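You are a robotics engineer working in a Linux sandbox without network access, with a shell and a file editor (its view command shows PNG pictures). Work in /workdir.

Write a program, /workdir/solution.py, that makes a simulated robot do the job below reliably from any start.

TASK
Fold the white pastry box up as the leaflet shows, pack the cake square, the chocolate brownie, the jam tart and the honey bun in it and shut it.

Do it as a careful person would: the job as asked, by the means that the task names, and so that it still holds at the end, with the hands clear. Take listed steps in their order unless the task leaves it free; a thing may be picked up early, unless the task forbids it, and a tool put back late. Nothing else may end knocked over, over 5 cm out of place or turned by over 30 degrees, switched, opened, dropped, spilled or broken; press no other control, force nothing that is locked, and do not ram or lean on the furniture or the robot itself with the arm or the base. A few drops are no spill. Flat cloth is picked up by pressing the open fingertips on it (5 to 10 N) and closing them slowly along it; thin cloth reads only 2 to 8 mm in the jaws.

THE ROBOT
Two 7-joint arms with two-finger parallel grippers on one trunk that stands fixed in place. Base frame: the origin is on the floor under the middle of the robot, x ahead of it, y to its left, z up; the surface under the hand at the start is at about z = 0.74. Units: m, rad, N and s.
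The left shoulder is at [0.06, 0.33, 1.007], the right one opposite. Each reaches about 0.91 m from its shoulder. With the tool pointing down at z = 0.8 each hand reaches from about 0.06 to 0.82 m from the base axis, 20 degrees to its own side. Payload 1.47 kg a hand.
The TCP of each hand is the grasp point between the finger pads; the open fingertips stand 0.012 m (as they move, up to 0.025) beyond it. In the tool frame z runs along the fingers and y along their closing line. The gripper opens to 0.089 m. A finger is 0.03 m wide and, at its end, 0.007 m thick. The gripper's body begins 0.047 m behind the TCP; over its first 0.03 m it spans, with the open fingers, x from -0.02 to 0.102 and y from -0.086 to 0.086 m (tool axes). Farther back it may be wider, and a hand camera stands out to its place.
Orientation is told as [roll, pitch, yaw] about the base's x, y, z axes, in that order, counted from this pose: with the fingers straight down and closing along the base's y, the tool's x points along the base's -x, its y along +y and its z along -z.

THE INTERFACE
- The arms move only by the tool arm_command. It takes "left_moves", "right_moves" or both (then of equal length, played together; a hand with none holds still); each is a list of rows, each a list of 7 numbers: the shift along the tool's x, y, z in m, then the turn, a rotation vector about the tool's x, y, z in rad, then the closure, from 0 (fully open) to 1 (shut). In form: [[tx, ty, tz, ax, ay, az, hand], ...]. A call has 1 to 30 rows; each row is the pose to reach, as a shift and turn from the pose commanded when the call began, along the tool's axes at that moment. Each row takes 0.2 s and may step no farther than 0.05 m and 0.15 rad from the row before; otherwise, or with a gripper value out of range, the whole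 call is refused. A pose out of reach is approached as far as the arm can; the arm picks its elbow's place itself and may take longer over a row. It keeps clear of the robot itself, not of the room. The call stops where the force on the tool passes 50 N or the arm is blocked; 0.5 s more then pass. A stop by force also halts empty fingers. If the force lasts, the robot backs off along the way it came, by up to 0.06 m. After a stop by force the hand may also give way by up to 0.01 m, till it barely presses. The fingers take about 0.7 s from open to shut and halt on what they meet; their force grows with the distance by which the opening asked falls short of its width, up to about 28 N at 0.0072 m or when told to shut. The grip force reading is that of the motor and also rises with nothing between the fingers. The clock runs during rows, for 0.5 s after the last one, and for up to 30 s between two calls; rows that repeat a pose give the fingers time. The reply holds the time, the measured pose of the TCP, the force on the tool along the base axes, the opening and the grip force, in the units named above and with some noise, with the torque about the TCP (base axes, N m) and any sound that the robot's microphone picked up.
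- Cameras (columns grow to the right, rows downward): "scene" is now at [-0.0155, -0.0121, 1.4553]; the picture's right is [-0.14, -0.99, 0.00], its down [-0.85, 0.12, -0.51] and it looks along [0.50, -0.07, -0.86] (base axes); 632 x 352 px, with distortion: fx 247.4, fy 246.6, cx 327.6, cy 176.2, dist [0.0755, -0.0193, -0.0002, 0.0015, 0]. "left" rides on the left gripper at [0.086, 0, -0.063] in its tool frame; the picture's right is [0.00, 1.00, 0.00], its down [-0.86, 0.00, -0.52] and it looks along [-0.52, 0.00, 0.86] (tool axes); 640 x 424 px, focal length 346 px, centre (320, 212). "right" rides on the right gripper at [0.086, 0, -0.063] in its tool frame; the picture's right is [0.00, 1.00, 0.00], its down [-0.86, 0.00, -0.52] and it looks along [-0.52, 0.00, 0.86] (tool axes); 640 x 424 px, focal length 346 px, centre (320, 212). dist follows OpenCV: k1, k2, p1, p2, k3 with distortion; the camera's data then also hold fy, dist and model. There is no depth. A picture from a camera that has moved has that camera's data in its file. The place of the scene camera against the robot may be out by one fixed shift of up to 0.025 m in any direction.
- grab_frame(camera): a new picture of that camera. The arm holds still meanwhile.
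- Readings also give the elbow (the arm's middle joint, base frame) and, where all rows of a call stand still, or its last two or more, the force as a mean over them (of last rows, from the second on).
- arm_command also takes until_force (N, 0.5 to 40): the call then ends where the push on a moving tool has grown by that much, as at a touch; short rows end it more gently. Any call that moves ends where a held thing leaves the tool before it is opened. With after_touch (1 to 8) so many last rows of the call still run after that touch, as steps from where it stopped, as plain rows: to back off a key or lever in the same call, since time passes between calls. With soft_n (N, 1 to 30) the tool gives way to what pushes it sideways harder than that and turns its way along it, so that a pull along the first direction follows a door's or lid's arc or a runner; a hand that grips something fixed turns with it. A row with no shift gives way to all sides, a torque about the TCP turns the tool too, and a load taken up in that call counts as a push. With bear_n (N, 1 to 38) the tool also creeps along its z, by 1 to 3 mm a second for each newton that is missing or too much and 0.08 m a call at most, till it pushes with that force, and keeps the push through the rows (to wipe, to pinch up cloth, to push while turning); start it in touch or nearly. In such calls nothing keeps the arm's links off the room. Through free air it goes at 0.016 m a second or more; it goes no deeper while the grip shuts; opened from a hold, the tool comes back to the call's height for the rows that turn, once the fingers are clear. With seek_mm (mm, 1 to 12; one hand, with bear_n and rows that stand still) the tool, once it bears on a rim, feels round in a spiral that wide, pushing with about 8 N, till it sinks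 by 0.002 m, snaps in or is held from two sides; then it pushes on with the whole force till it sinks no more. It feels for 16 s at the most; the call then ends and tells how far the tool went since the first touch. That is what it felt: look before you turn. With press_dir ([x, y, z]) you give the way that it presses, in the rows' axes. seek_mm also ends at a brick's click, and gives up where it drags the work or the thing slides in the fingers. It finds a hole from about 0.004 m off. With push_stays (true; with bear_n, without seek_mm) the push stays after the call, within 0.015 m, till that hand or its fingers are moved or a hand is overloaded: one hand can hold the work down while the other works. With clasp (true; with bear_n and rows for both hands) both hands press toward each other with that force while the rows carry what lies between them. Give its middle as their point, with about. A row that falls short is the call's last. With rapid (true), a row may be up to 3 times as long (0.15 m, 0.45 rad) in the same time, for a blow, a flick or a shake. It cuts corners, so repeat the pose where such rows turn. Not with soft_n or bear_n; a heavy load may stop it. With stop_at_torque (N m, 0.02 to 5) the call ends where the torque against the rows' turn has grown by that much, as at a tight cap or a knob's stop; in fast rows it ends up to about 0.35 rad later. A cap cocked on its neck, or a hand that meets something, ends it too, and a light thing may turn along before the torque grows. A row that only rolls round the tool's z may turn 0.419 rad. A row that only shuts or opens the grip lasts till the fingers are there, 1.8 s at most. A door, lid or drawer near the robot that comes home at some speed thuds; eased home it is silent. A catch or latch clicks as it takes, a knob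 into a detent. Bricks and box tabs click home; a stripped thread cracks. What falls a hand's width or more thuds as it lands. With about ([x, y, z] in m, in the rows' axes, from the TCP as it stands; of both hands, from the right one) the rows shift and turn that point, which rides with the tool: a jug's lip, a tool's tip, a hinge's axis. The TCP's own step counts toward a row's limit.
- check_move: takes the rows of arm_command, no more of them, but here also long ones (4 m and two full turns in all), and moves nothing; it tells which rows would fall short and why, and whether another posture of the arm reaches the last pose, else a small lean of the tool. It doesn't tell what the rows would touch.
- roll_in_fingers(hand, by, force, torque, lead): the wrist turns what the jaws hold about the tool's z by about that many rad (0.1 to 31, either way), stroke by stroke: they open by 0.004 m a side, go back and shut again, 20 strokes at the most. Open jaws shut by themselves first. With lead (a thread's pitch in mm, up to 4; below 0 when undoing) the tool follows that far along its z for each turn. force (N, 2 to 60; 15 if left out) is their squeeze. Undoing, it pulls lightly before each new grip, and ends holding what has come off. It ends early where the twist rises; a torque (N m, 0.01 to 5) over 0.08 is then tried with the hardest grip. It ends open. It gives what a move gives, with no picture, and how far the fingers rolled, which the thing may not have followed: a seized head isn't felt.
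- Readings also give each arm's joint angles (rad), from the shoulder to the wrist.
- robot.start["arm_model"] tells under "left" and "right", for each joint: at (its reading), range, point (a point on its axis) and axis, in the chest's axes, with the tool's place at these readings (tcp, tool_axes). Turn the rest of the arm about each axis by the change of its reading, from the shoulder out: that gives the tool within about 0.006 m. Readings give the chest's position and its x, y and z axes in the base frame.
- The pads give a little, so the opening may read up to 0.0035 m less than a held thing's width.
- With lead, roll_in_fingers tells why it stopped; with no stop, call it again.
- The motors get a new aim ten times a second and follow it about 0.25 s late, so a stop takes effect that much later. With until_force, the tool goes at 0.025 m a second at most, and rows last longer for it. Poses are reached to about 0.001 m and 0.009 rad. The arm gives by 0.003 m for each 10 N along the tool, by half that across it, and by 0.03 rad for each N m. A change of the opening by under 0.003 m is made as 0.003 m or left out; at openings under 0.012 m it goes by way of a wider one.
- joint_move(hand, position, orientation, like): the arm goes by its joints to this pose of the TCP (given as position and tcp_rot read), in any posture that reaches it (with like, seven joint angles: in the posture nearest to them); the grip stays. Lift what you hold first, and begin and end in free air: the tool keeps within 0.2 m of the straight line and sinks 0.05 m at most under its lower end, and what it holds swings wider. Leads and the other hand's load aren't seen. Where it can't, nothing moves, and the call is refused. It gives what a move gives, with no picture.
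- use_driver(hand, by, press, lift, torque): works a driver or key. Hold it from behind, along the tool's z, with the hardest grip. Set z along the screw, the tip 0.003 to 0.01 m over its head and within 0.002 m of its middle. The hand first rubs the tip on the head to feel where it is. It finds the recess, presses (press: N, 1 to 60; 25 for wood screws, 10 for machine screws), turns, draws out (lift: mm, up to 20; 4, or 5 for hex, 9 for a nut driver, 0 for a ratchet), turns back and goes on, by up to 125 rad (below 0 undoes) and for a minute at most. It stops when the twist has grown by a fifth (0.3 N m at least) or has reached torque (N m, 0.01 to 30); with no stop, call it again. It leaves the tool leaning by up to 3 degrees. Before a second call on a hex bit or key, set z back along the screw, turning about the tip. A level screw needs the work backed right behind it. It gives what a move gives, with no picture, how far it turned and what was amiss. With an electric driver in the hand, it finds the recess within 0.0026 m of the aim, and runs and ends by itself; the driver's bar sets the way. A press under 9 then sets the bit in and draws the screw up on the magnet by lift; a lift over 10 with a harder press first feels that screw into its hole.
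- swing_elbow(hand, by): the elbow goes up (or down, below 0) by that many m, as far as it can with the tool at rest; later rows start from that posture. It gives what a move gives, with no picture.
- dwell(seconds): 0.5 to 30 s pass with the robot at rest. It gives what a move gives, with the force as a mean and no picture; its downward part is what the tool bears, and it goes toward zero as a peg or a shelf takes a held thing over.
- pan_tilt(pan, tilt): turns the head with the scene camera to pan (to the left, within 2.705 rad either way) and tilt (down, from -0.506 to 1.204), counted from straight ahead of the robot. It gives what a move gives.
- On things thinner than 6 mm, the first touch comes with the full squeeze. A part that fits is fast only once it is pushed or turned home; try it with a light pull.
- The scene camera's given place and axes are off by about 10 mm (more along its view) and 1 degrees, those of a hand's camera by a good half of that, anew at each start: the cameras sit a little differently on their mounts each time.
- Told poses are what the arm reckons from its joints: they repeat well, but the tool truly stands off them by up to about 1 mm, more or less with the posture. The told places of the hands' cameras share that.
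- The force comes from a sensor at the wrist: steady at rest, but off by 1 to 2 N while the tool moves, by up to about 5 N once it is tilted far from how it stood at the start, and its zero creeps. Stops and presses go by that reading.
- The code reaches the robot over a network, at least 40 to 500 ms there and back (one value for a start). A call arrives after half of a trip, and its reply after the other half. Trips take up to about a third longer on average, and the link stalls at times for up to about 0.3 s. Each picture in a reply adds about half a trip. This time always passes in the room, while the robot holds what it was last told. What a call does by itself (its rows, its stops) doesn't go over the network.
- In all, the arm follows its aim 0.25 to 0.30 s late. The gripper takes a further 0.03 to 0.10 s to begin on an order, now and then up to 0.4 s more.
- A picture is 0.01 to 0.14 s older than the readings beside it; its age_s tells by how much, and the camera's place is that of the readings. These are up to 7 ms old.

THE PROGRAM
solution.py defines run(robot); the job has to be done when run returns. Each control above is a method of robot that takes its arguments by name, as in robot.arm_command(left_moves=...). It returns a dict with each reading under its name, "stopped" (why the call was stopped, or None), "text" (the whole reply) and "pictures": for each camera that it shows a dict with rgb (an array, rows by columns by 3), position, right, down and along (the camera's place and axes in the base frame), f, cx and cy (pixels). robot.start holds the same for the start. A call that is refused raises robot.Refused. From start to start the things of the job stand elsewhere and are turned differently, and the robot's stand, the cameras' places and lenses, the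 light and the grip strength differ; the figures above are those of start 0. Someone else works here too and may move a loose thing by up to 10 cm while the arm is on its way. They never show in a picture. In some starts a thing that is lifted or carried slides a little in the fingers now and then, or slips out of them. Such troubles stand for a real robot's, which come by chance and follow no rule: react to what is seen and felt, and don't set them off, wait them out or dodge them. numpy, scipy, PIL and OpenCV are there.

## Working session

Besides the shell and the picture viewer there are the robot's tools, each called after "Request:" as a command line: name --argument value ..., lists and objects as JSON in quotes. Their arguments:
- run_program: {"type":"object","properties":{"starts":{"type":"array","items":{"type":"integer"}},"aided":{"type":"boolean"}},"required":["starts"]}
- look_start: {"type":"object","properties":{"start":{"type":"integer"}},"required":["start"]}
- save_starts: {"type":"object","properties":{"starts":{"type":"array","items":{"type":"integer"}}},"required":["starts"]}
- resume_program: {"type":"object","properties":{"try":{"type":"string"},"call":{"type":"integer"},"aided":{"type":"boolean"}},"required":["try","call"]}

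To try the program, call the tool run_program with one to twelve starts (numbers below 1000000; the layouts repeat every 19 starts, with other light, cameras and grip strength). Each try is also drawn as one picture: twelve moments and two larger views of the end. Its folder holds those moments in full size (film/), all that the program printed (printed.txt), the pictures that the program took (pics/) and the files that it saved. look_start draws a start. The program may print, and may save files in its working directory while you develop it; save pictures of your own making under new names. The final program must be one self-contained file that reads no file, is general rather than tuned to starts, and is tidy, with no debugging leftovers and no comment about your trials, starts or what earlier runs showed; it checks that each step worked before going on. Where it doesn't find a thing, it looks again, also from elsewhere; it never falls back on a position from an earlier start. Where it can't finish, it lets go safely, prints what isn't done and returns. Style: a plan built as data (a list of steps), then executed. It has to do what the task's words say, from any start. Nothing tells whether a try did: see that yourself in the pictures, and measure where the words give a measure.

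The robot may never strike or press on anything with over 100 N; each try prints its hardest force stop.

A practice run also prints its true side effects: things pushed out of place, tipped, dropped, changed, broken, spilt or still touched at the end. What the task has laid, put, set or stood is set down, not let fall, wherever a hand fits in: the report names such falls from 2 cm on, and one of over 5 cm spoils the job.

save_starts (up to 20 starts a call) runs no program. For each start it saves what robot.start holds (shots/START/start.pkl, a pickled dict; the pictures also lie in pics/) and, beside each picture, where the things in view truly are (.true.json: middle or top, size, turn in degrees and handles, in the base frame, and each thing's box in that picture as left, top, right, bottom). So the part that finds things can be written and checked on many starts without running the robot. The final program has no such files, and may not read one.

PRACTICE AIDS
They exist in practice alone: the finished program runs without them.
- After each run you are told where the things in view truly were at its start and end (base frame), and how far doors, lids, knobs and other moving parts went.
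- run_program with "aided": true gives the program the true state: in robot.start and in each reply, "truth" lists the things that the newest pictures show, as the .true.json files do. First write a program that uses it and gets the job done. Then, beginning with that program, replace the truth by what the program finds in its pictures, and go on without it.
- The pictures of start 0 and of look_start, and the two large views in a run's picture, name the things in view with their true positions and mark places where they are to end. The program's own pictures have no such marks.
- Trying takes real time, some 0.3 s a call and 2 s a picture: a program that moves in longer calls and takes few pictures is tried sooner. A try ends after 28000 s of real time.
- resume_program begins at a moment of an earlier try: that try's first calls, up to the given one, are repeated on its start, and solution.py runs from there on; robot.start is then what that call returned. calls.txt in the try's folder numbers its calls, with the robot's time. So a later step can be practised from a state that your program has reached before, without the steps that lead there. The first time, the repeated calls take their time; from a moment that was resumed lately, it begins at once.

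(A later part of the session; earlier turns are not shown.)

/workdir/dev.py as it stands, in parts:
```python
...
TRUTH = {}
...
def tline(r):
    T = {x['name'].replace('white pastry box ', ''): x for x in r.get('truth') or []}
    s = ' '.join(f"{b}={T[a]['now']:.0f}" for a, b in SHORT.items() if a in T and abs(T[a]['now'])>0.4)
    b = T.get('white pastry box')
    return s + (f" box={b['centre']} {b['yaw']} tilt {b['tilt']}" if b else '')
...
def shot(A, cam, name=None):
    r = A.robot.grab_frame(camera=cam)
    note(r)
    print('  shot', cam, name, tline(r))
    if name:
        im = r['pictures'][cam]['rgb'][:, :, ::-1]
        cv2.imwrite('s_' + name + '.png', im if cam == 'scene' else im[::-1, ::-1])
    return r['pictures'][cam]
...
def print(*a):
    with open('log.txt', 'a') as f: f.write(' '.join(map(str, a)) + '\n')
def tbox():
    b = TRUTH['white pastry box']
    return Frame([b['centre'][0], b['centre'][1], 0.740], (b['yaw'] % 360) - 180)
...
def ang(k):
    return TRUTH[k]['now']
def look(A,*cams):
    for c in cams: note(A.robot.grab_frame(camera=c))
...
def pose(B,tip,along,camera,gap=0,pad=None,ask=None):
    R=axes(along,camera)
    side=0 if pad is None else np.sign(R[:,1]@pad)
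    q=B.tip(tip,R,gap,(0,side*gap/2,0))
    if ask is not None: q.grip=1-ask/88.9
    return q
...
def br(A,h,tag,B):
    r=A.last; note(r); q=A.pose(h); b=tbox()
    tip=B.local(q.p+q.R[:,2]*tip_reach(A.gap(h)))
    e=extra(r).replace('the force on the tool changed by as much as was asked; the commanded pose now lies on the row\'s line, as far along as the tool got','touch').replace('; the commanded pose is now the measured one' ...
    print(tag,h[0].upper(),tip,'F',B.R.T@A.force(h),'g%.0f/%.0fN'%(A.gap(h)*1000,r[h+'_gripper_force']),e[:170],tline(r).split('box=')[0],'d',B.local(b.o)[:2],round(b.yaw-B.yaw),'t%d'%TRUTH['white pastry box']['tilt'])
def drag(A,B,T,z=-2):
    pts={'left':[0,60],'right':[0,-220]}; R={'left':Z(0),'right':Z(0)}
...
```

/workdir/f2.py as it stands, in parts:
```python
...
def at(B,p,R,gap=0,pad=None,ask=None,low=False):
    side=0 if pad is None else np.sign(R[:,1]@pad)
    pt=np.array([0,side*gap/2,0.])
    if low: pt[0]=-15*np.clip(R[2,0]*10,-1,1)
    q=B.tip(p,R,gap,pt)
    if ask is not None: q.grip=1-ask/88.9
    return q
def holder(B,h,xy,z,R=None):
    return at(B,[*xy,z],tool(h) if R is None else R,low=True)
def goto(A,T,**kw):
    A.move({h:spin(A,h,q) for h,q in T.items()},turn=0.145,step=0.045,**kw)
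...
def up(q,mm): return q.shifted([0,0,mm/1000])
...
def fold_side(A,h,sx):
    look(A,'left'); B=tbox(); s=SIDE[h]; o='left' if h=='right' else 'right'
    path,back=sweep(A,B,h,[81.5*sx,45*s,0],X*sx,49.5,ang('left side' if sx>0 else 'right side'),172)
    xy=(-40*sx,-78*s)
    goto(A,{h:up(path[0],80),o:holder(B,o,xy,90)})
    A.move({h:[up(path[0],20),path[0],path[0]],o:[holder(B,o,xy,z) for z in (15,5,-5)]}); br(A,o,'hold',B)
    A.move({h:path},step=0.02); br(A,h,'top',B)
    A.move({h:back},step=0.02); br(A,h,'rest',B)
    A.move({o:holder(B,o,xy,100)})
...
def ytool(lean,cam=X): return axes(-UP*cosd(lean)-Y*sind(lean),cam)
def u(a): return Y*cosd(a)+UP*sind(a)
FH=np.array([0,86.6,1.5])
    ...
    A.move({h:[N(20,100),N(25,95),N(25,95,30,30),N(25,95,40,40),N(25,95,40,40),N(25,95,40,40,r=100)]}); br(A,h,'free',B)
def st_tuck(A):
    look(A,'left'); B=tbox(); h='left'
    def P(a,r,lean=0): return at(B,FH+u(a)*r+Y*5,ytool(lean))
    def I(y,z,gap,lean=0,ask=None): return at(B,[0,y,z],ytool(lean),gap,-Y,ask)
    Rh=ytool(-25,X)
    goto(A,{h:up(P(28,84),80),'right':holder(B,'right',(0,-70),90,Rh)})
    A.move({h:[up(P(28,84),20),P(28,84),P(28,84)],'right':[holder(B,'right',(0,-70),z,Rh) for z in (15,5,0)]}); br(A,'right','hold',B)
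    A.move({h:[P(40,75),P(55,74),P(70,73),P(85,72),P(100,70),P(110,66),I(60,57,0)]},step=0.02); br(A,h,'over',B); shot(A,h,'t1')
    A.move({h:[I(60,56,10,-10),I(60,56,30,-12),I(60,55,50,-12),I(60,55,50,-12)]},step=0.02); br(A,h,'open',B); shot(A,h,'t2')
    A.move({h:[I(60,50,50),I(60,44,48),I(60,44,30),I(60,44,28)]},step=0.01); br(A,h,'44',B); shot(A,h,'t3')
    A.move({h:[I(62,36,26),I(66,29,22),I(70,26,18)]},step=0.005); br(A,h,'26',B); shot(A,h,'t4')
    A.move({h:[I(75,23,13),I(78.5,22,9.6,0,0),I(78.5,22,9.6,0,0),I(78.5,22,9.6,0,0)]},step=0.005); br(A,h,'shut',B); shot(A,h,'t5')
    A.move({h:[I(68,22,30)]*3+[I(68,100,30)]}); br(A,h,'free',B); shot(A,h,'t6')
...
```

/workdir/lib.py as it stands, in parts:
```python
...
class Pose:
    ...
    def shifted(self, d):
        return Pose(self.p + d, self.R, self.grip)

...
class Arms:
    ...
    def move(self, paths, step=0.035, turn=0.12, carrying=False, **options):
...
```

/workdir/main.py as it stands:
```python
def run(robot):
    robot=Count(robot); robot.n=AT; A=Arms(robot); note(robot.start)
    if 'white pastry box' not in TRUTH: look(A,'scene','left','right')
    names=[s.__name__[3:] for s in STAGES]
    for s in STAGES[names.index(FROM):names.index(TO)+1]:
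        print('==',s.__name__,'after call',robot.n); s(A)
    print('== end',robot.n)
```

View /workdir/v/a.png

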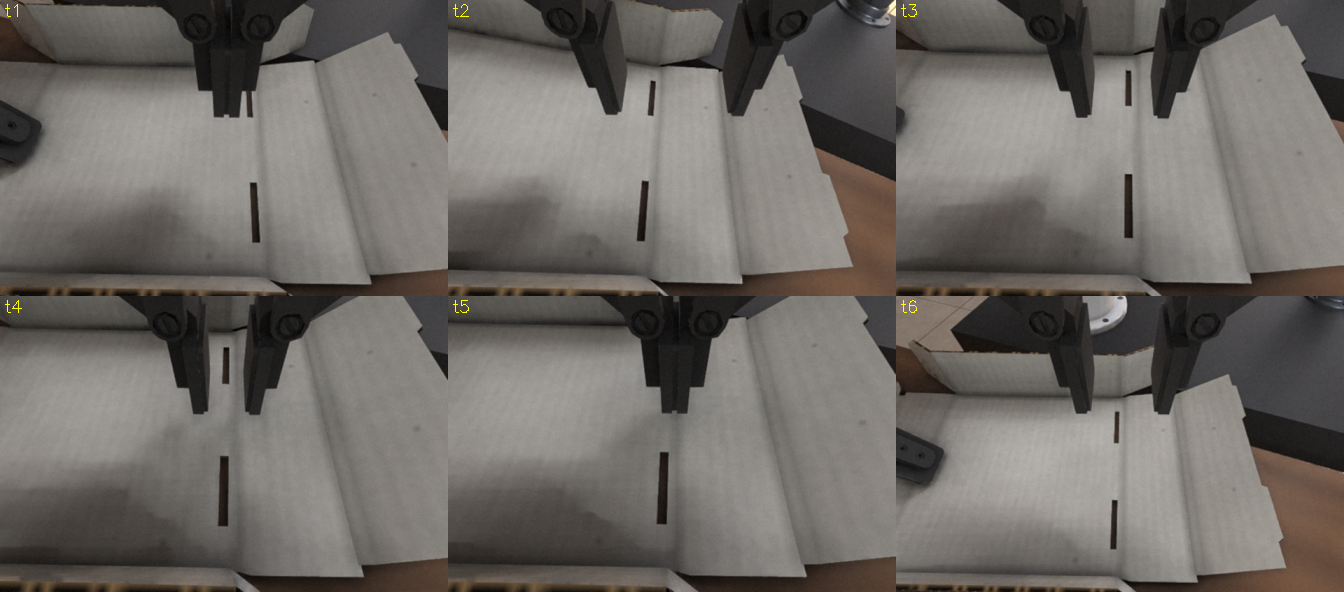

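```bash
cd /workdir
python3 - <<'E'
s=open('/workdir/dev.py').read()
s=s.replace("""'t%d'%TRUTH['white pastry box']['tilt'])""","""'t%d'%TRUTH['white pastry box']['tilt'])
    if 'passed its limit' in r['text']: raise SystemExit""")
s=s.replace("if a in T and abs(T[a]['now'])>0.4","if a in T and abs(T[a]['now'])>(2.5 if b in('lid','Lw','Rw','flap') else 0.4)")
open('/workdir/dev.py','w').write(s)
s=open('/workdir/main.py').read()
s=s.replace("print('==',s.__name__,'after call',robot.n); s(A)","print('==',s.__name__,'after call',robot.n)\n        try: s(A)\n        except SystemExit: break")
open('/workdir/main.py','w').write(s)
s=open('/workdir/f2.py').read()
s=s.replace("'right side'),172)","'right side'),148,0)")
i=s.index("def st_tuck")
s=s[:i]+'''def settle(A,h,q):
    e=q.p-A.pose(h).p; A.move({h:[A.aim[h].shifted(e)]*2}); return A.aim[h].p-q.p
def st_tuck(A):
    look(A,'left'); B=tbox(); a0=ang('front wall'); h='left'
    def E(a,inter,lean,gap,depth=12,L=58):
        R=ytool(lean); return at(B,FH+u(a)*(L-inter)+R[:,2]*depth,R,gap,Y)
    def W(a,r,lean,gap,ask=None):
        return at(B,FH+u(a)*r+u(a-90)*1.5,ytool(lean),gap,Y,ask)
    Rh=ytool(-25,X)
    goto(A,{h:up(E(a0,-9,22,70),80),'right':holder(B,'right',(0,-70),90,Rh)})
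    A.move({h:[up(E(a0,-9,22,70),20),E(a0,-9,22,70),E(a0,-9,22,70)],'right':[holder(B,'right',(0,-70),z,Rh) for z in (15,5,0)]}); br(A,'right','hold',B)
    A.move({h:[E(a0,2,22,70),E(35,2,25,70),E(50,2,30,72),W(65,46,40,74),W(78,45,50,74),W(89,45,60,74)]},step=0.02); br(A,h,'up',B)
    d=settle(A,h,W(89,45,60,74)); br(A,h,'89',B); print(d*1000)
    S=lambda *a: W(*a).shifted(d)
    A.move({h:[S(89,45,60,52),S(89,45,60,52),S(89,45,45,48)]},step=0.02); br(A,h,'45',B); shot(A,h,'t1')
    A.move({h:[S(89,45,20,40)]},step=0.02); br(A,h,'20',B); shot(A,h,'t2')
    A.move({h:[S(89,42,0,36)]},step=0.01); br(A,h,'0',B); shot(A,h,'t3')
    A.move({h:[S(89,33,0,30),S(89,28,0,24)]},step=0.005); br(A,h,'28',B); shot(A,h,'t4')
    A.move({h:[S(89,25,0,18),S(89,24,0,13),W(89,24,0,10,0),W(89,24,0,10,0),W(89,24,0,10,0)]},step=0.005); br(A,h,'shut',B); shot(A,h,'t5')
    A.move({h:[W(89,18,0,10,0),W(89,12,0,10,0)]},step=0.004); br(A,h,'down',B); shot(A,h,'t6')
STAGES=[st_drag,st_lever,st_far,st_near,st_ears,st_pitch,st_front,st_tuck]
'''
open('/workdir/f2.py','w').write(s)
s=open('/workdir/sim.py').read()
s=s.replace("Arms.move=move","Arms.move=move; Arms.pose0=Arms.pose; Arms.pose=lambda A,h: A.aim[h] if h in A.aim else A.pose0(h)")
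open('/workdir/sim.py','w').write(s)
E
AT=48 ./mk tuck tuck f2.py && python3 sim.py 17 box=0.315,-0.17,0 fw=23
```

```text
== st_tuck after call 48
[0. 0. 0.]
== end 48
```

```bash
cd /workdir && cat lib.py dev.py && cat mk mont
```

```text
import re
import numpy as np
import cv2
from scipy.spatial.transform import Rotation as Rot

HANDS = ("left", "right")
DOWN = np.diag([-1.0, 1.0, -1.0])


def rot(axis, deg):
    return Rot.from_euler(axis, deg, degrees=True).as_matrix()


def unit(v):
    v = np.asarray(v, float)
    return v / np.linalg.norm(v)


def turn_between(a, b):
    return Rot.from_matrix(a.T @ b).as_rotvec()


class Pose:
    def __init__(self, p, R, grip=None):
        self.p, self.R, self.grip = np.array(p, float), np.array(R, float), grip

    def shifted(self, d):
        return Pose(self.p + d, self.R, self.grip)

    def toward(self, other, t):
        R = self.R @ Rot.from_rotvec(t * turn_between(self.R, other.R)).as_matrix()
        return Pose(self.p + t * (other.p - self.p), R, self.grip + t * (other.grip - self.grip))


class Arms:
    def __init__(self, robot):
        self.robot = robot
        self.last = robot.start
        self.aim = {}
        for h in HANDS:
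            self.aim[h] = self.pose(h)
            self.aim[h].grip = float(np.clip(1 - self.gap(h) / 0.0889, 0, 1))

    def pose(self, h):
        R = Rot.from_euler("xyz", self.last[h + "_tcp_rot"]).as_matrix() @ DOWN
        return Pose(self.last[h + "_position"], R, self.aim[h].grip if h in self.aim else 0.0)

    def gap(self, h):
        return self.last[h + "_finger_gap"]

    def force(self, h):
        return np.array(self.last[h + "_contact_force"])

    def rows(self, paths, step, turn):
        n = max(len(p) for p in paths.values())
        out = {h: [] for h in paths}
        at = {h: self.aim[h] for h in paths}
        for i in range(n):
            to = {}
            for h, p in paths.items():
                q = p[min(i, len(p) - 1)]
                to[h] = Pose(q.p, q.R, at[h].grip if q.grip is None else q.grip)
            k = max(max(np.linalg.norm(to[h].p - at[h].p) / step,
                        np.linalg.norm(turn_between(at[h].R, to[h].R)) / turn) for h in paths)
            k = max(1, int(np.ceil(k - 1e-6)))
            for h in paths:
                out[h] += [at[h].toward(to[h], (j + 1) / k) for j in range(k)]
            at = to
        return out

    def move(self, paths, step=0.035, turn=0.12, carrying=False, **options):
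        paths = {h: p if isinstance(p, list) else [p] for h, p in paths.items()}
        rows = self.rows(paths, step, turn)
        n, i = len(next(iter(rows.values()))), 0
        while i < n:
            args = {}
            for h, r in rows.items():
                a = self.aim[h]
                args[h + "_moves"] = [[*map(float, a.R.T @ (q.p - a.p)), *map(float, turn_between(a.R, q.R)),
                                       float(np.clip(q.grip, 0, 1))] for q in r[i:i + 30]]
            self.last = self.robot.arm_command(**args, **options)
            stopped = self.last["stopped"]
            for h, r in rows.items():
                self.aim[h] = r[i:i + 30][-1]
            if stopped or "bear_n" in options or "soft_n" in options or "out of reach" in self.last["text"]:
                for h in rows:
                    self.aim[h] = self.pose(h)
            if stopped and not carrying and "held thing left" in self.last["text"]:
                row = i + int(re.search(r"stopped in row (\d+)", self.last["text"]).group(1)) - 1
                return self.move({h: r[row:] for h, r in rows.items()}, step, turn, **options)
            if stopped:
                return stopped
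            i += 30


OPEN = 0.0889


def tip_reach(gap):
    s = (0.035465 - (OPEN - gap) / 2) / 0.055
    return 0.0122 + 0.055 * np.sqrt(1 - s * s) - 0.042039


class Frame:
    def __init__(self, origin, yaw):
        self.o, self.yaw = np.array(origin, float), yaw
        self.R = rot("z", yaw)

    def at(self, mm):
        return self.o + self.R @ np.asarray(mm, float) / 1000

    def local(self, p):
        return self.R.T @ (np.asarray(p) - self.o) * 1000

    def tip(self, mm, R, gap=0.0, point=(0, 0, 0)):
        R = self.R @ R
        off = np.asarray(point, float) / 1000 + [0, 0, tip_reach(gap / 1000)]
        return Pose(self.at(mm) - R @ off, R, 1 - gap / 1000 / OPEN)

import json, pickle
np.set_printoptions(precision=1, suppress=True, linewidth=200)
TRUTH = {}
def note(r):
    for x in r.get('truth') or []:
        TRUTH[x['name'].replace('white pastry box ', '')] = dict(x, t=r.get('time'))
SHORT = {'left side':'Ls','right side':'Rs','left front ear':'Lfe','right front ear':'Rfe','left back ear':'Lbe','right back ear':'Rbe','front wall':'fw','wall top':'wt','inner wall':'iw','back wall':'bw','lid':'lid','left lid wing':'Lw','right lid wing':'Rw','lid flap':'flap'}
def tline(r):
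    T = {x['name'].replace('white pastry box ', ''): x for x in r.get('truth') or []}
    s = ' '.join(f"{b}={T[a]['now']:.0f}" for a, b in SHORT.items() if a in T and abs(T[a]['now'])>(2.5 if b in('lid','Lw','Rw','flap') else 0.4))
    b = T.get('white pastry box')
    return s + (f" box={b['centre']} {b['yaw']} tilt {b['tilt']}" if b else '')
def extra(r):
    skip=('time','left_','right_','chest','head','left joints','right joints')
    return ' | '.join(l for l in r['text'].split('\n') if not l.startswith(skip))
def shot(A, cam, name=None):
    r = A.robot.grab_frame(camera=cam)
    note(r)
    print('  shot', cam, name, tline(r))
    if name:
        im = r['pictures'][cam]['rgb'][:, :, ::-1]
        cv2.imwrite('s_' + name + '.png', im if cam == 'scene' else im[::-1, ::-1])
    return r['pictures'][cam]
def show(A, h, tag=''):
    r = A.last; note(r)
    print(tag, h, 't', r['time'], 'p', A.pose(h).p * 1000, 'err', (A.pose(h).p - A.aim[h].p) * 1000, 'F', A.force(h), 'gap', A.gap(h), r['stopped'] or '', extra(r), tline(r))
_LOG = []
def print(*a):
    with open('log.txt', 'a') as f: f.write(' '.join(map(str, a)) + '\n')
def tbox():
    b = TRUTH['white pastry box']
    return Frame([b['centre'][0], b['centre'][1], 0.740], (b['yaw'] % 360) - 180)
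def show(A, h, tag='', B=None):
    r = A.last; note(r); B = B or tbox(); q = A.pose(h)
    tip = B.local(q.p + q.R[:, 2] * tip_reach(A.gap(h)))
    e = extra(r).replace('the force on the tool changed by as much as was asked; the commanded pose now lies on the row\'s line, as far along as the tool got','touch')
    print(tag, h[0].upper(), 'tip', tip, 'err', B.R.T @ (q.p - A.aim[h].p) * 1000, 'F', B.R.T @ A.force(h), 'gap', round(A.gap(h)*1000,1), e, tline(r))
def yawed(h, A, to, z=None):
    """spin the vertical tool to an absolute yaw through its free range"""
    R = A.aim[h].R @ DOWN.T; s = 1 if h == 'left' else -1
    y = s * np.degrees(np.arctan2(R[1, 0], R[0, 0])); y = (y + 40) % 360 - 40
    return [s * v for v in np.linspace(y, s * to, 4)[1:]]
Z=lambda a: rot('z',a)@DOWN
def brief(A,h,tag,B,pt=(0,0,0),keys=None):
    r=A.last; note(r); q=A.pose(h)
    tip=B.local(q.p+q.R@(np.array(pt)/1000+[0,0,tip_reach(A.gap(h))]))
    e=extra(r).replace('the force on the tool changed by as much as was asked; the commanded pose now lies on the row\'s line, as far along as the tool got','touch')
    b=tbox()
    print(tag,h[0].upper(),tip,'F',B.R.T@A.force(h),e[:150],tline(r).split('box=')[0],'d',B.local(b.o)[:2],round(b.yaw-B.yaw))
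def press(A,h,want,n=3):
    for i in range(n):
        d=A.force(h)-want
        if np.linalg.norm(d)<1.2: break
        A.move({h:[A.aim[h].shifted(d*[0.0004,0.0004,0.00045])]*2})
def ang(k):
    return TRUTH[k]['now']
def look(A,*cams):
    for c in cams: note(A.robot.grab_frame(camera=c))
def drag(A,B,T):
    pts={'left':[0,60],'right':[0,-220]}; R={'left':Z(-0+270),'right':Z(-270)}
    R={'left':Z(0),'right':Z(0)}
    A.move({h:[B.tip([*pts[h],150],R[h]),B.tip([*pts[h],15],R[h])] for h in HANDS},turn=0.145)
    A.move({h:[B.tip([*pts[h],-0.5],R[h])]*2 for h in HANDS},step=0.005)
    for h in HANDS: brief(A,h,'dragpress',B)
    n=8
    Fs=[Frame(B.o+(T.o-B.o)*t,B.yaw+(T.yaw-B.yaw)*t) for t in np.linspace(0,1,n+1)[1:]]
    A.move({h:[F.tip([*pts[h],-0.5],R[h]) for F in Fs] for h in HANDS},step=0.01)
    for h in HANDS: brief(A,h,'dragged',T)
    A.move({h:[T.tip([*pts[h],120],R[h])] for h in HANDS})
X,Y,UP=np.eye(3)
def sind(a): return np.sin(np.radians(a))
def cosd(a): return np.cos(np.radians(a))
def axes(along,camera):
    z=unit(along); x=unit(camera-np.dot(camera,z)*z)
    return np.column_stack([x,np.cross(z,x),z])
def pose(B,tip,along,camera,gap=0,pad=None,ask=None):
    R=axes(along,camera)
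    side=0 if pad is None else np.sign(R[:,1]@pad)
    q=B.tip(tip,R,gap,(0,side*gap/2,0))
    if ask is not None: q.grip=1-ask/88.9
    return q
def spin(A,h,q,z=None):
    """poses that turn the vertical tool to q's yaw through the wrist's free range, on the way to q"""
    s=1 if h=='left' else -1
    def yaw(R):
        x=R[:,0]; y=R[:,1]; v=np.array([-x[0]+y[1],-x[1]-y[0]])
        return (s*np.degrees(np.arctan2(v[1],v[0]))+45)%360-45
    a=A.aim[h]; y0,y1=yaw(a.R),yaw(q.R)
    if abs(y1-y0)<120: return [q]
    return [Pose(a.p+(q.p-a.p)*t,Z(s*(y0+(y1-y0)*t))) for t in (1/3,2/3)]+[q]
def br(A,h,tag,B):
    r=A.last; note(r); q=A.pose(h); b=tbox()
    tip=B.local(q.p+q.R[:,2]*tip_reach(A.gap(h)))
    e=extra(r).replace('the force on the tool changed by as much as was asked; the commanded pose now lies on the row\'s line, as far along as the tool got','touch').replace('; the commanded pose is now the measured one','')
    print(tag,h[0].upper(),tip,'F',B.R.T@A.force(h),'g%.0f/%.0fN'%(A.gap(h)*1000,r[h+'_gripper_force']),e[:170],tline(r).split('box=')[0],'d',B.local(b.o)[:2],round(b.yaw-B.yaw),'t%d'%TRUTH['white pastry box']['tilt'])
    if 'passed its limit' in r['text']: raise SystemExit
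def drag(A,B,T,z=-2):
    pts={'left':[0,60],'right':[0,-220]}; R={'left':Z(0),'right':Z(0)}
    A.move({h:[B.tip([*pts[h],150],R[h]),B.tip([*pts[h],12],R[h])] for h in HANDS},turn=0.145)
    n=3
    Fs=[Frame(B.o+(T.o-B.o)*t,B.yaw+(T.yaw-B.yaw)*t) for t in np.linspace(0,1,n+1)]
    A.move({h:[B.tip([*pts[h],4],R[h]),B.tip([*pts[h],z],R[h])]+[F.tip([*pts[h],z],R[h]) for F in Fs]+[T.tip([*pts[h],z],R[h]),T.tip([*pts[h],10],R[h]),T.tip([*pts[h],120],R[h])] for h in HANDS},step=0.03)
    for h in HANDS: br(A,h,'dragged',T)
#!/bin/bash
# mk FROM TO files...
cd /workdir; f=$1; t=$2; shift 2; (cat lib.py dev.py geom.py "$@"; echo "FROM,TO,AT='$f','$t',${AT:-0}"; cat main.py) > solution.py; python3 -m py_compile solution.py
#!/usr/bin/env python3
import sys,glob,cv2,numpy as np,os
# mont RUNNUM cols scale [names...]
d=sorted(glob.glob(f'/workdir/runs/{int(sys.argv[1]):03d}_*'))[0]
cols=int(sys.argv[2]); sc=float(sys.argv[3])
fs=[f for n in sys.argv[4:] for f in sorted(glob.glob(f'{d}/s_{n}.png'))] or sorted(glob.glob(d+'/s_*.png'))
ims=[]
for f in fs:
    im=cv2.imread(f)
    if im.shape[0]==352 and os.environ.get('CROP'):
        x,y,w=map(int,os.environ['CROP'].split(',')); im=im[y:y+w*424//640,x:x+w]
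    im=cv2.resize(im,(int(640*sc),int(424*sc)),interpolation=cv2.INTER_CUBIC if sc>=1 else cv2.INTER_AREA)
    cv2.putText(im,os.path.basename(f)[2:-4],(4,16),0,0.55,(0,255,255),1); ims.append(im)
while len(ims)%cols: ims.append(ims[0]*0)
cv2.imwrite('/workdir/v/a.png',np.vstack([np.hstack(ims[i:i+cols]) for i in range(0,len(ims),cols)]))
```

```bash
cd /workdir && cat f2.py main.py
```

```text
class Count:
    def __init__(s,r): s.r=r; s.n=0; s.start=r.start
    def __getattr__(s,k):
        f=getattr(s.r,k)
        if not callable(f) or k=='Refused': return f
        def g(**a):
            s.n+=1; return f(**a)
        return g
SIDE={'left':1,'right':-1}
def tool(h,lean=0,out=X,tilt=25):
    """fingers down; body leant toward `out` (about the y axis) and tilted toward the hand's own side; camera on top"""
    s=SIDE[h]
    return axes(-(cosd(tilt)*(cosd(lean)*UP+sind(lean)*out)+sind(tilt)*s*Y),-s*Y)
def at(B,p,R,gap=0,pad=None,ask=None,low=False):
    side=0 if pad is None else np.sign(R[:,1]@pad)
    pt=np.array([0,side*gap/2,0.])
    if low: pt[0]=-15*np.clip(R[2,0]*10,-1,1)
    q=B.tip(p,R,gap,pt)
    if ask is not None: q.grip=1-ask/88.9
    return q
def holder(B,h,xy,z,R=None):
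    return at(B,[*xy,z],tool(h) if R is None else R,low=True)
def goto(A,T,**kw):
    A.move({h:spin(A,h,q) for h,q in T.items()},turn=0.145,step=0.045,**kw)
def rise(A,h,dz=0.1): A.move({h:A.aim[h].shifted([0,0,dz])})
def up(q,mm): return q.shifted([0,0,mm/1000])
def hold(A,B,h,xy,R=None,z=-5):
    A.move({h:[holder(B,h,xy,v,R) for v in (20,6,z)]}); br(A,h,'hold',B)
def st_drag(A):
    B=tbox(); T=np.array([0.205+0.131-0.016,B.o[1]-0.005,0.74])
    drag(A,B,Frame(B.o+(T-B.o)*1.22,-0.2*B.yaw))
def st_lever(A):
    look(A,'scene'); B=tbox(); y=30
    Rh=tool('right',14); H=lambda z: holder(B,'right',(106,-25),z,Rh)
    def K(b,inter,lean=12,gap=80,h=9,ask=None):
        r=212.5-inter; R=tool('left',lean,-X); d=-UP*cosd(lean)+X*sind(lean)
        return at(B,np.array([81.5-r*cosd(b),y,r*sind(b)])+d*h,R,gap,-X,ask)
    def N(b,lean,r=24,gap=3,ask=0):
        d=-UP*cosd(lean)+X*sind(lean)
        return at(B,np.array([83.5-163*cosd(b),y,1.5+163*sind(b)])-d*r,tool('left',lean,-X),gap,None,ask)
    goto(A,{'left':up(K(0,-6),100),'right':H(100)})
    A.move({'left':[up(K(0,-6),20),K(0,-6),K(0,-6)],'right':[H(15),H(4),H(-4)]})
    for h in HANDS: br(A,h,'placed',B)
    A.move({'left':[K(0,0),K(0,4),K(0,5),K(8,6),K(16,7,gap=70),K(25,8,gap=60),K(35,8,gap=50),K(45,8,15,gap=40),K(55,7,18,gap=30,h=12),K(63,5,22,gap=24,h=20)]}); br(A,'left','63',B); br(A,'right','63',B)
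    A.move({'left':[N(63,24,gap=12,ask=12),N(63,24),N(63,24),N(63,24)]}); br(A,'left','pinch',B)
    away=holder(B,'right',(90,-190),130,Rh)
    A.move({'left':[N(50,20),N(38,15),N(25,10),N(12,5),N(0,0),N(0,-15)],'right':[H(-3),H(1),H(18),H(60),H(100),away]}); br(A,'left','down',B)
    A.move({'left':[N(0,15),N(0,20),N(0,20,gap=30,ask=30),N(0,20,gap=45,ask=45),N(0,20,gap=45,ask=45),N(0,10,100,gap=45,ask=45)]}); br(A,'left','free',B)
def sweep(A,B,h,c,o,L,phi0,top,press=4,wait=4):
    """c hinge point, o outward (along x)"""
    depth=min(12,L*sind(phi0)-8); c=np.array(c,float)
    def P(a,z,lean,gap): return at(B,c+o*a+UP*z,tool(h,lean,o),gap,o)
    def edge(phi,inter,lean,gap):
        a=(L-inter)*cosd(phi)+1.5*sind(phi); z=1.5+(L-inter)*sind(phi)-1.5*cosd(phi)
        return P(a-depth*sind(lean),z-depth*cosd(lean),lean,gap)
    def face(phi,lean,gap,r=L-10):
        return at(B,c+o*(r*cosd(phi)+1.5*sind(phi))+UP*(1.5+r*sind(phi)-1.5*cosd(phi)),tool(h,lean,o),gap,o,low=True)
    ph=np.linspace(phi0,80,5)
    path=[edge(phi0,-9,18,50),edge(phi0,4,18,50)]+[edge(p,4,l,g) for p,l,g in zip(ph[1:],(18,15,10,5),(45,40,35,30))]
    over=[face(p,-3,20) for p in np.linspace(100,top,6)]
    back=over[::-1]+[face(75,0,35),up(face(75,0,35),70)]
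    return path+over+[up(over[-1],-press)]*wait,back
def fold_side(A,h,sx):
    look(A,'left'); B=tbox(); s=SIDE[h]; o='left' if h=='right' else 'right'
    path,back=sweep(A,B,h,[81.5*sx,45*s,0],X*sx,49.5,ang('left side' if sx>0 else 'right side'),148,0)
    xy=(-40*sx,-78*s)
    goto(A,{h:up(path[0],80),o:holder(B,o,xy,90)})
    A.move({h:[up(path[0],20),path[0],path[0]],o:[holder(B,o,xy,z) for z in (15,5,-5)]}); br(A,o,'hold',B)
    A.move({h:path},step=0.02); br(A,h,'top',B)
    A.move({h:back},step=0.02); br(A,h,'rest',B)
    A.move({o:holder(B,o,xy,100)})
def st_far(A): fold_side(A,'right',1)
def st_near(A): fold_side(A,'left',-1)
def ear(B,h,sx,sy,top=170,z=14,r=38):
    def P(a,extra=0):
        R=tool(h,20*np.clip((a-90)/60,0,1),-X*sx); s=(48-z)/-R[2,2]
        C=np.array([R@[a*15,b*w,-d] for a in(-1,1) for b in(-1,1) for d,w in((0,6),(15,12),(s,13))])[:,:2]
        e=np.array([-sx*sind(a),sy*cosd(a)]); n=np.array([sx*cosd(a),sy*sind(a)])
        d=C@n; w=np.exp(-(d-d.min())/2); c=w@C/w.sum()
        p=np.array([sx*81.5,sy*83.2])+e*(r-c@e)+n*(1.5+extra-d.min())
        return at(B,[*p,z],R)
    return [P(10,28)]+[P(a) for a in np.linspace(10,top,10)],[P(a) for a in (145,120,95,75)]
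def fold_ear(A,B,h,sx,sy):
    path,back=ear(B,h,sx,sy)
    goto(A,{h:up(path[0],60)})
    A.move({h:path+[path[-1]]*3},step=0.02); br(A,h,'ear top',B)
    A.move({h:back+[up(back[-1],60)]},step=0.03); br(A,h,'ear rest',B)
def st_ears(A):
    look(A,'left'); B=tbox()
    goto(A,{'right':holder(B,'right',(45,-235),90)}); hold(A,B,'right',(45,-235),z=-2)
    fold_ear(A,B,'left',1,1); fold_ear(A,B,'left',-1,1); fold_ear(A,B,'left',-1,-1)
    rise(A,'right'); B=tbox()
    goto(A,{'left':holder(B,'left',(0,115),90)}); hold(A,B,'left',(0,115))
    fold_ear(A,B,'right',1,-1); rise(A,'left')
def about(B,q,c,axis,deg):
    R=B.R@rot(axis,deg)@B.R.T; o=B.at(c)
    return Pose(o+R@(q.p-o),R@q.R,q.grip)
def side_grip(B,h,sx,y,phi,r=22,gap=3,ask=0):
    d=X*sx*cosd(phi)+UP*sind(phi)
    return at(B,np.array([81.5*sx,y,1.5])+d*r,tool(h,90-phi,X*sx),gap,None,ask)
def st_pitch(A):
    look(A,'left'); B=tbox(); h='right'
    G=lambda **k: side_grip(B,h,1,50,88,**k)
    goto(A,{h:G(r=90,gap=40,ask=40),'left':at(B,[-40,260,160],tool('left'))})
    A.move({h:[G(gap=40,ask=40),G(gap=15,ask=15),G(),G(),G()]}); br(A,h,'pinch',B)
    P=lambda a: up(about(B,G(),[0,86.6,0],'x',-a),1)
    A.move({h:[P(a) for a in (8,16,24,32,42,42,42)]}); br(A,h,'pitch',B)
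    A.move({h:[P(a) for a in (30,20,10,0)]+[G(gap=30,ask=30),G(gap=40,ask=40),G(gap=40,ask=40),G(r=90,gap=40,ask=40)]}); br(A,h,'free',B)
def ytool(lean,cam=X): return axes(-UP*cosd(lean)-Y*sind(lean),cam)
def u(a): return Y*cosd(a)+UP*sind(a)
FH=np.array([0,86.6,1.5])
def st_front(A):
    look(A,'left'); B=tbox(); a0=ang('front wall'); L=102; h='left'
    def E(a,inter,lean,gap,depth=12):
        R=ytool(lean); return at(B,FH+u(a)*(L-inter)+R[:,2]*depth,R,gap,Y)
    def N(a,b,gap=3,ask=0,r=22):
        return at(B,FH+u(a)*49.2+u((a+b)/2)*6.6+u(b)*r,ytool(90-b),gap,None,ask)
    Rh=ytool(-25,X)
    goto(A,{h:up(E(a0,-9,22,50),80),'right':holder(B,'right',(0,-30),90,Rh)})
    A.move({h:[up(E(a0,-9,22,50),20),E(a0,-9,22,50),E(a0,-9,22,50)],'right':[holder(B,'right',(0,-30),z,Rh) for z in (15,5,-1)]}); br(A,'right','hold',B)
    A.move({h:[E(a0,3,22,50),E(25,3,22,50),E(35,3,22,45),E(45,3,25,40),E(55,4,25,35,14),E(62,4,26,26,22),N(62,62,12,12),N(62,62),N(62,62),N(62,62)]},step=0.02); br(A,h,'pinched',B)
    A.move({'right':[holder(B,'right',(0,-40),70,Rh),holder(B,'right',(60,-260),150,Rh)]})
    A.move({h:[N(45,62),N(30,70),N(15,85),N(3,100),N(3,132),N(3,132),N(3,132)]}); br(A,h,'132',B)
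    A.move({h:[N(20,100),N(25,95),N(25,95,30,30),N(25,95,40,40),N(25,95,40,40),N(25,95,40,40,r=100)]}); br(A,h,'free',B)
def settle(A,h,q):
    e=q.p-A.pose(h).p; A.move({h:[A.aim[h].shifted(e)]*2}); return A.aim[h].p-q.p
def st_tuck(A):
    look(A,'left'); B=tbox(); a0=ang('front wall'); h='left'
    def E(a,inter,lean,gap,depth=12,L=58):
        R=ytool(lean); return at(B,FH+u(a)*(L-inter)+R[:,2]*depth,R,gap,Y)
    def W(a,r,lean,gap,ask=None):
        return at(B,FH+u(a)*r+u(a-90)*1.5,ytool(lean),gap,Y,ask)
    Rh=ytool(-25,X)
    goto(A,{h:up(E(a0,-9,22,70),80),'right':holder(B,'right',(0,-70),90,Rh)})
    A.move({h:[up(E(a0,-9,22,70),20),E(a0,-9,22,70),E(a0,-9,22,70)],'right':[holder(B,'right',(0,-70),z,Rh) for z in (15,5,0)]}); br(A,'right','hold',B)
    A.move({h:[E(a0,2,22,70),E(35,2,25,70),E(50,2,30,72),W(65,46,40,74),W(78,45,50,74),W(89,45,60,74)]},step=0.02); br(A,h,'up',B)
    d=settle(A,h,W(89,45,60,74)); br(A,h,'89',B); print(d*1000)
    S=lambda *a: W(*a).shifted(d)
    A.move({h:[S(89,45,60,52),S(89,45,60,52),S(89,45,45,48)]},step=0.02); br(A,h,'45',B); shot(A,h,'t1')
    A.move({h:[S(89,45,20,40)]},step=0.02); br(A,h,'20',B); shot(A,h,'t2')
    A.move({h:[S(89,42,0,36)]},step=0.01); br(A,h,'0',B); shot(A,h,'t3')
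    A.move({h:[S(89,33,0,30),S(89,28,0,24)]},step=0.005); br(A,h,'28',B); shot(A,h,'t4')
    A.move({h:[S(89,25,0,18),S(89,24,0,13),W(89,24,0,10,0),W(89,24,0,10,0),W(89,24,0,10,0)]},step=0.005); br(A,h,'shut',B); shot(A,h,'t5')
    A.move({h:[W(89,18,0,10,0),W(89,12,0,10,0)]},step=0.004); br(A,h,'down',B); shot(A,h,'t6')
STAGES=[st_drag,st_lever,st_far,st_near,st_ears,st_pitch,st_front,st_tuck]
def run(robot):
    robot=Count(robot); robot.n=AT; A=Arms(robot); note(robot.start)
    if 'white pastry box' not in TRUTH: look(A,'scene','left','right')
    names=[s.__name__[3:] for s in STAGES]
    for s in STAGES[names.index(FROM):names.index(TO)+1]:
        print('==',s.__name__,'after call',robot.n)
        try: s(A)
        except SystemExit: break
    print('== end',robot.n)
```

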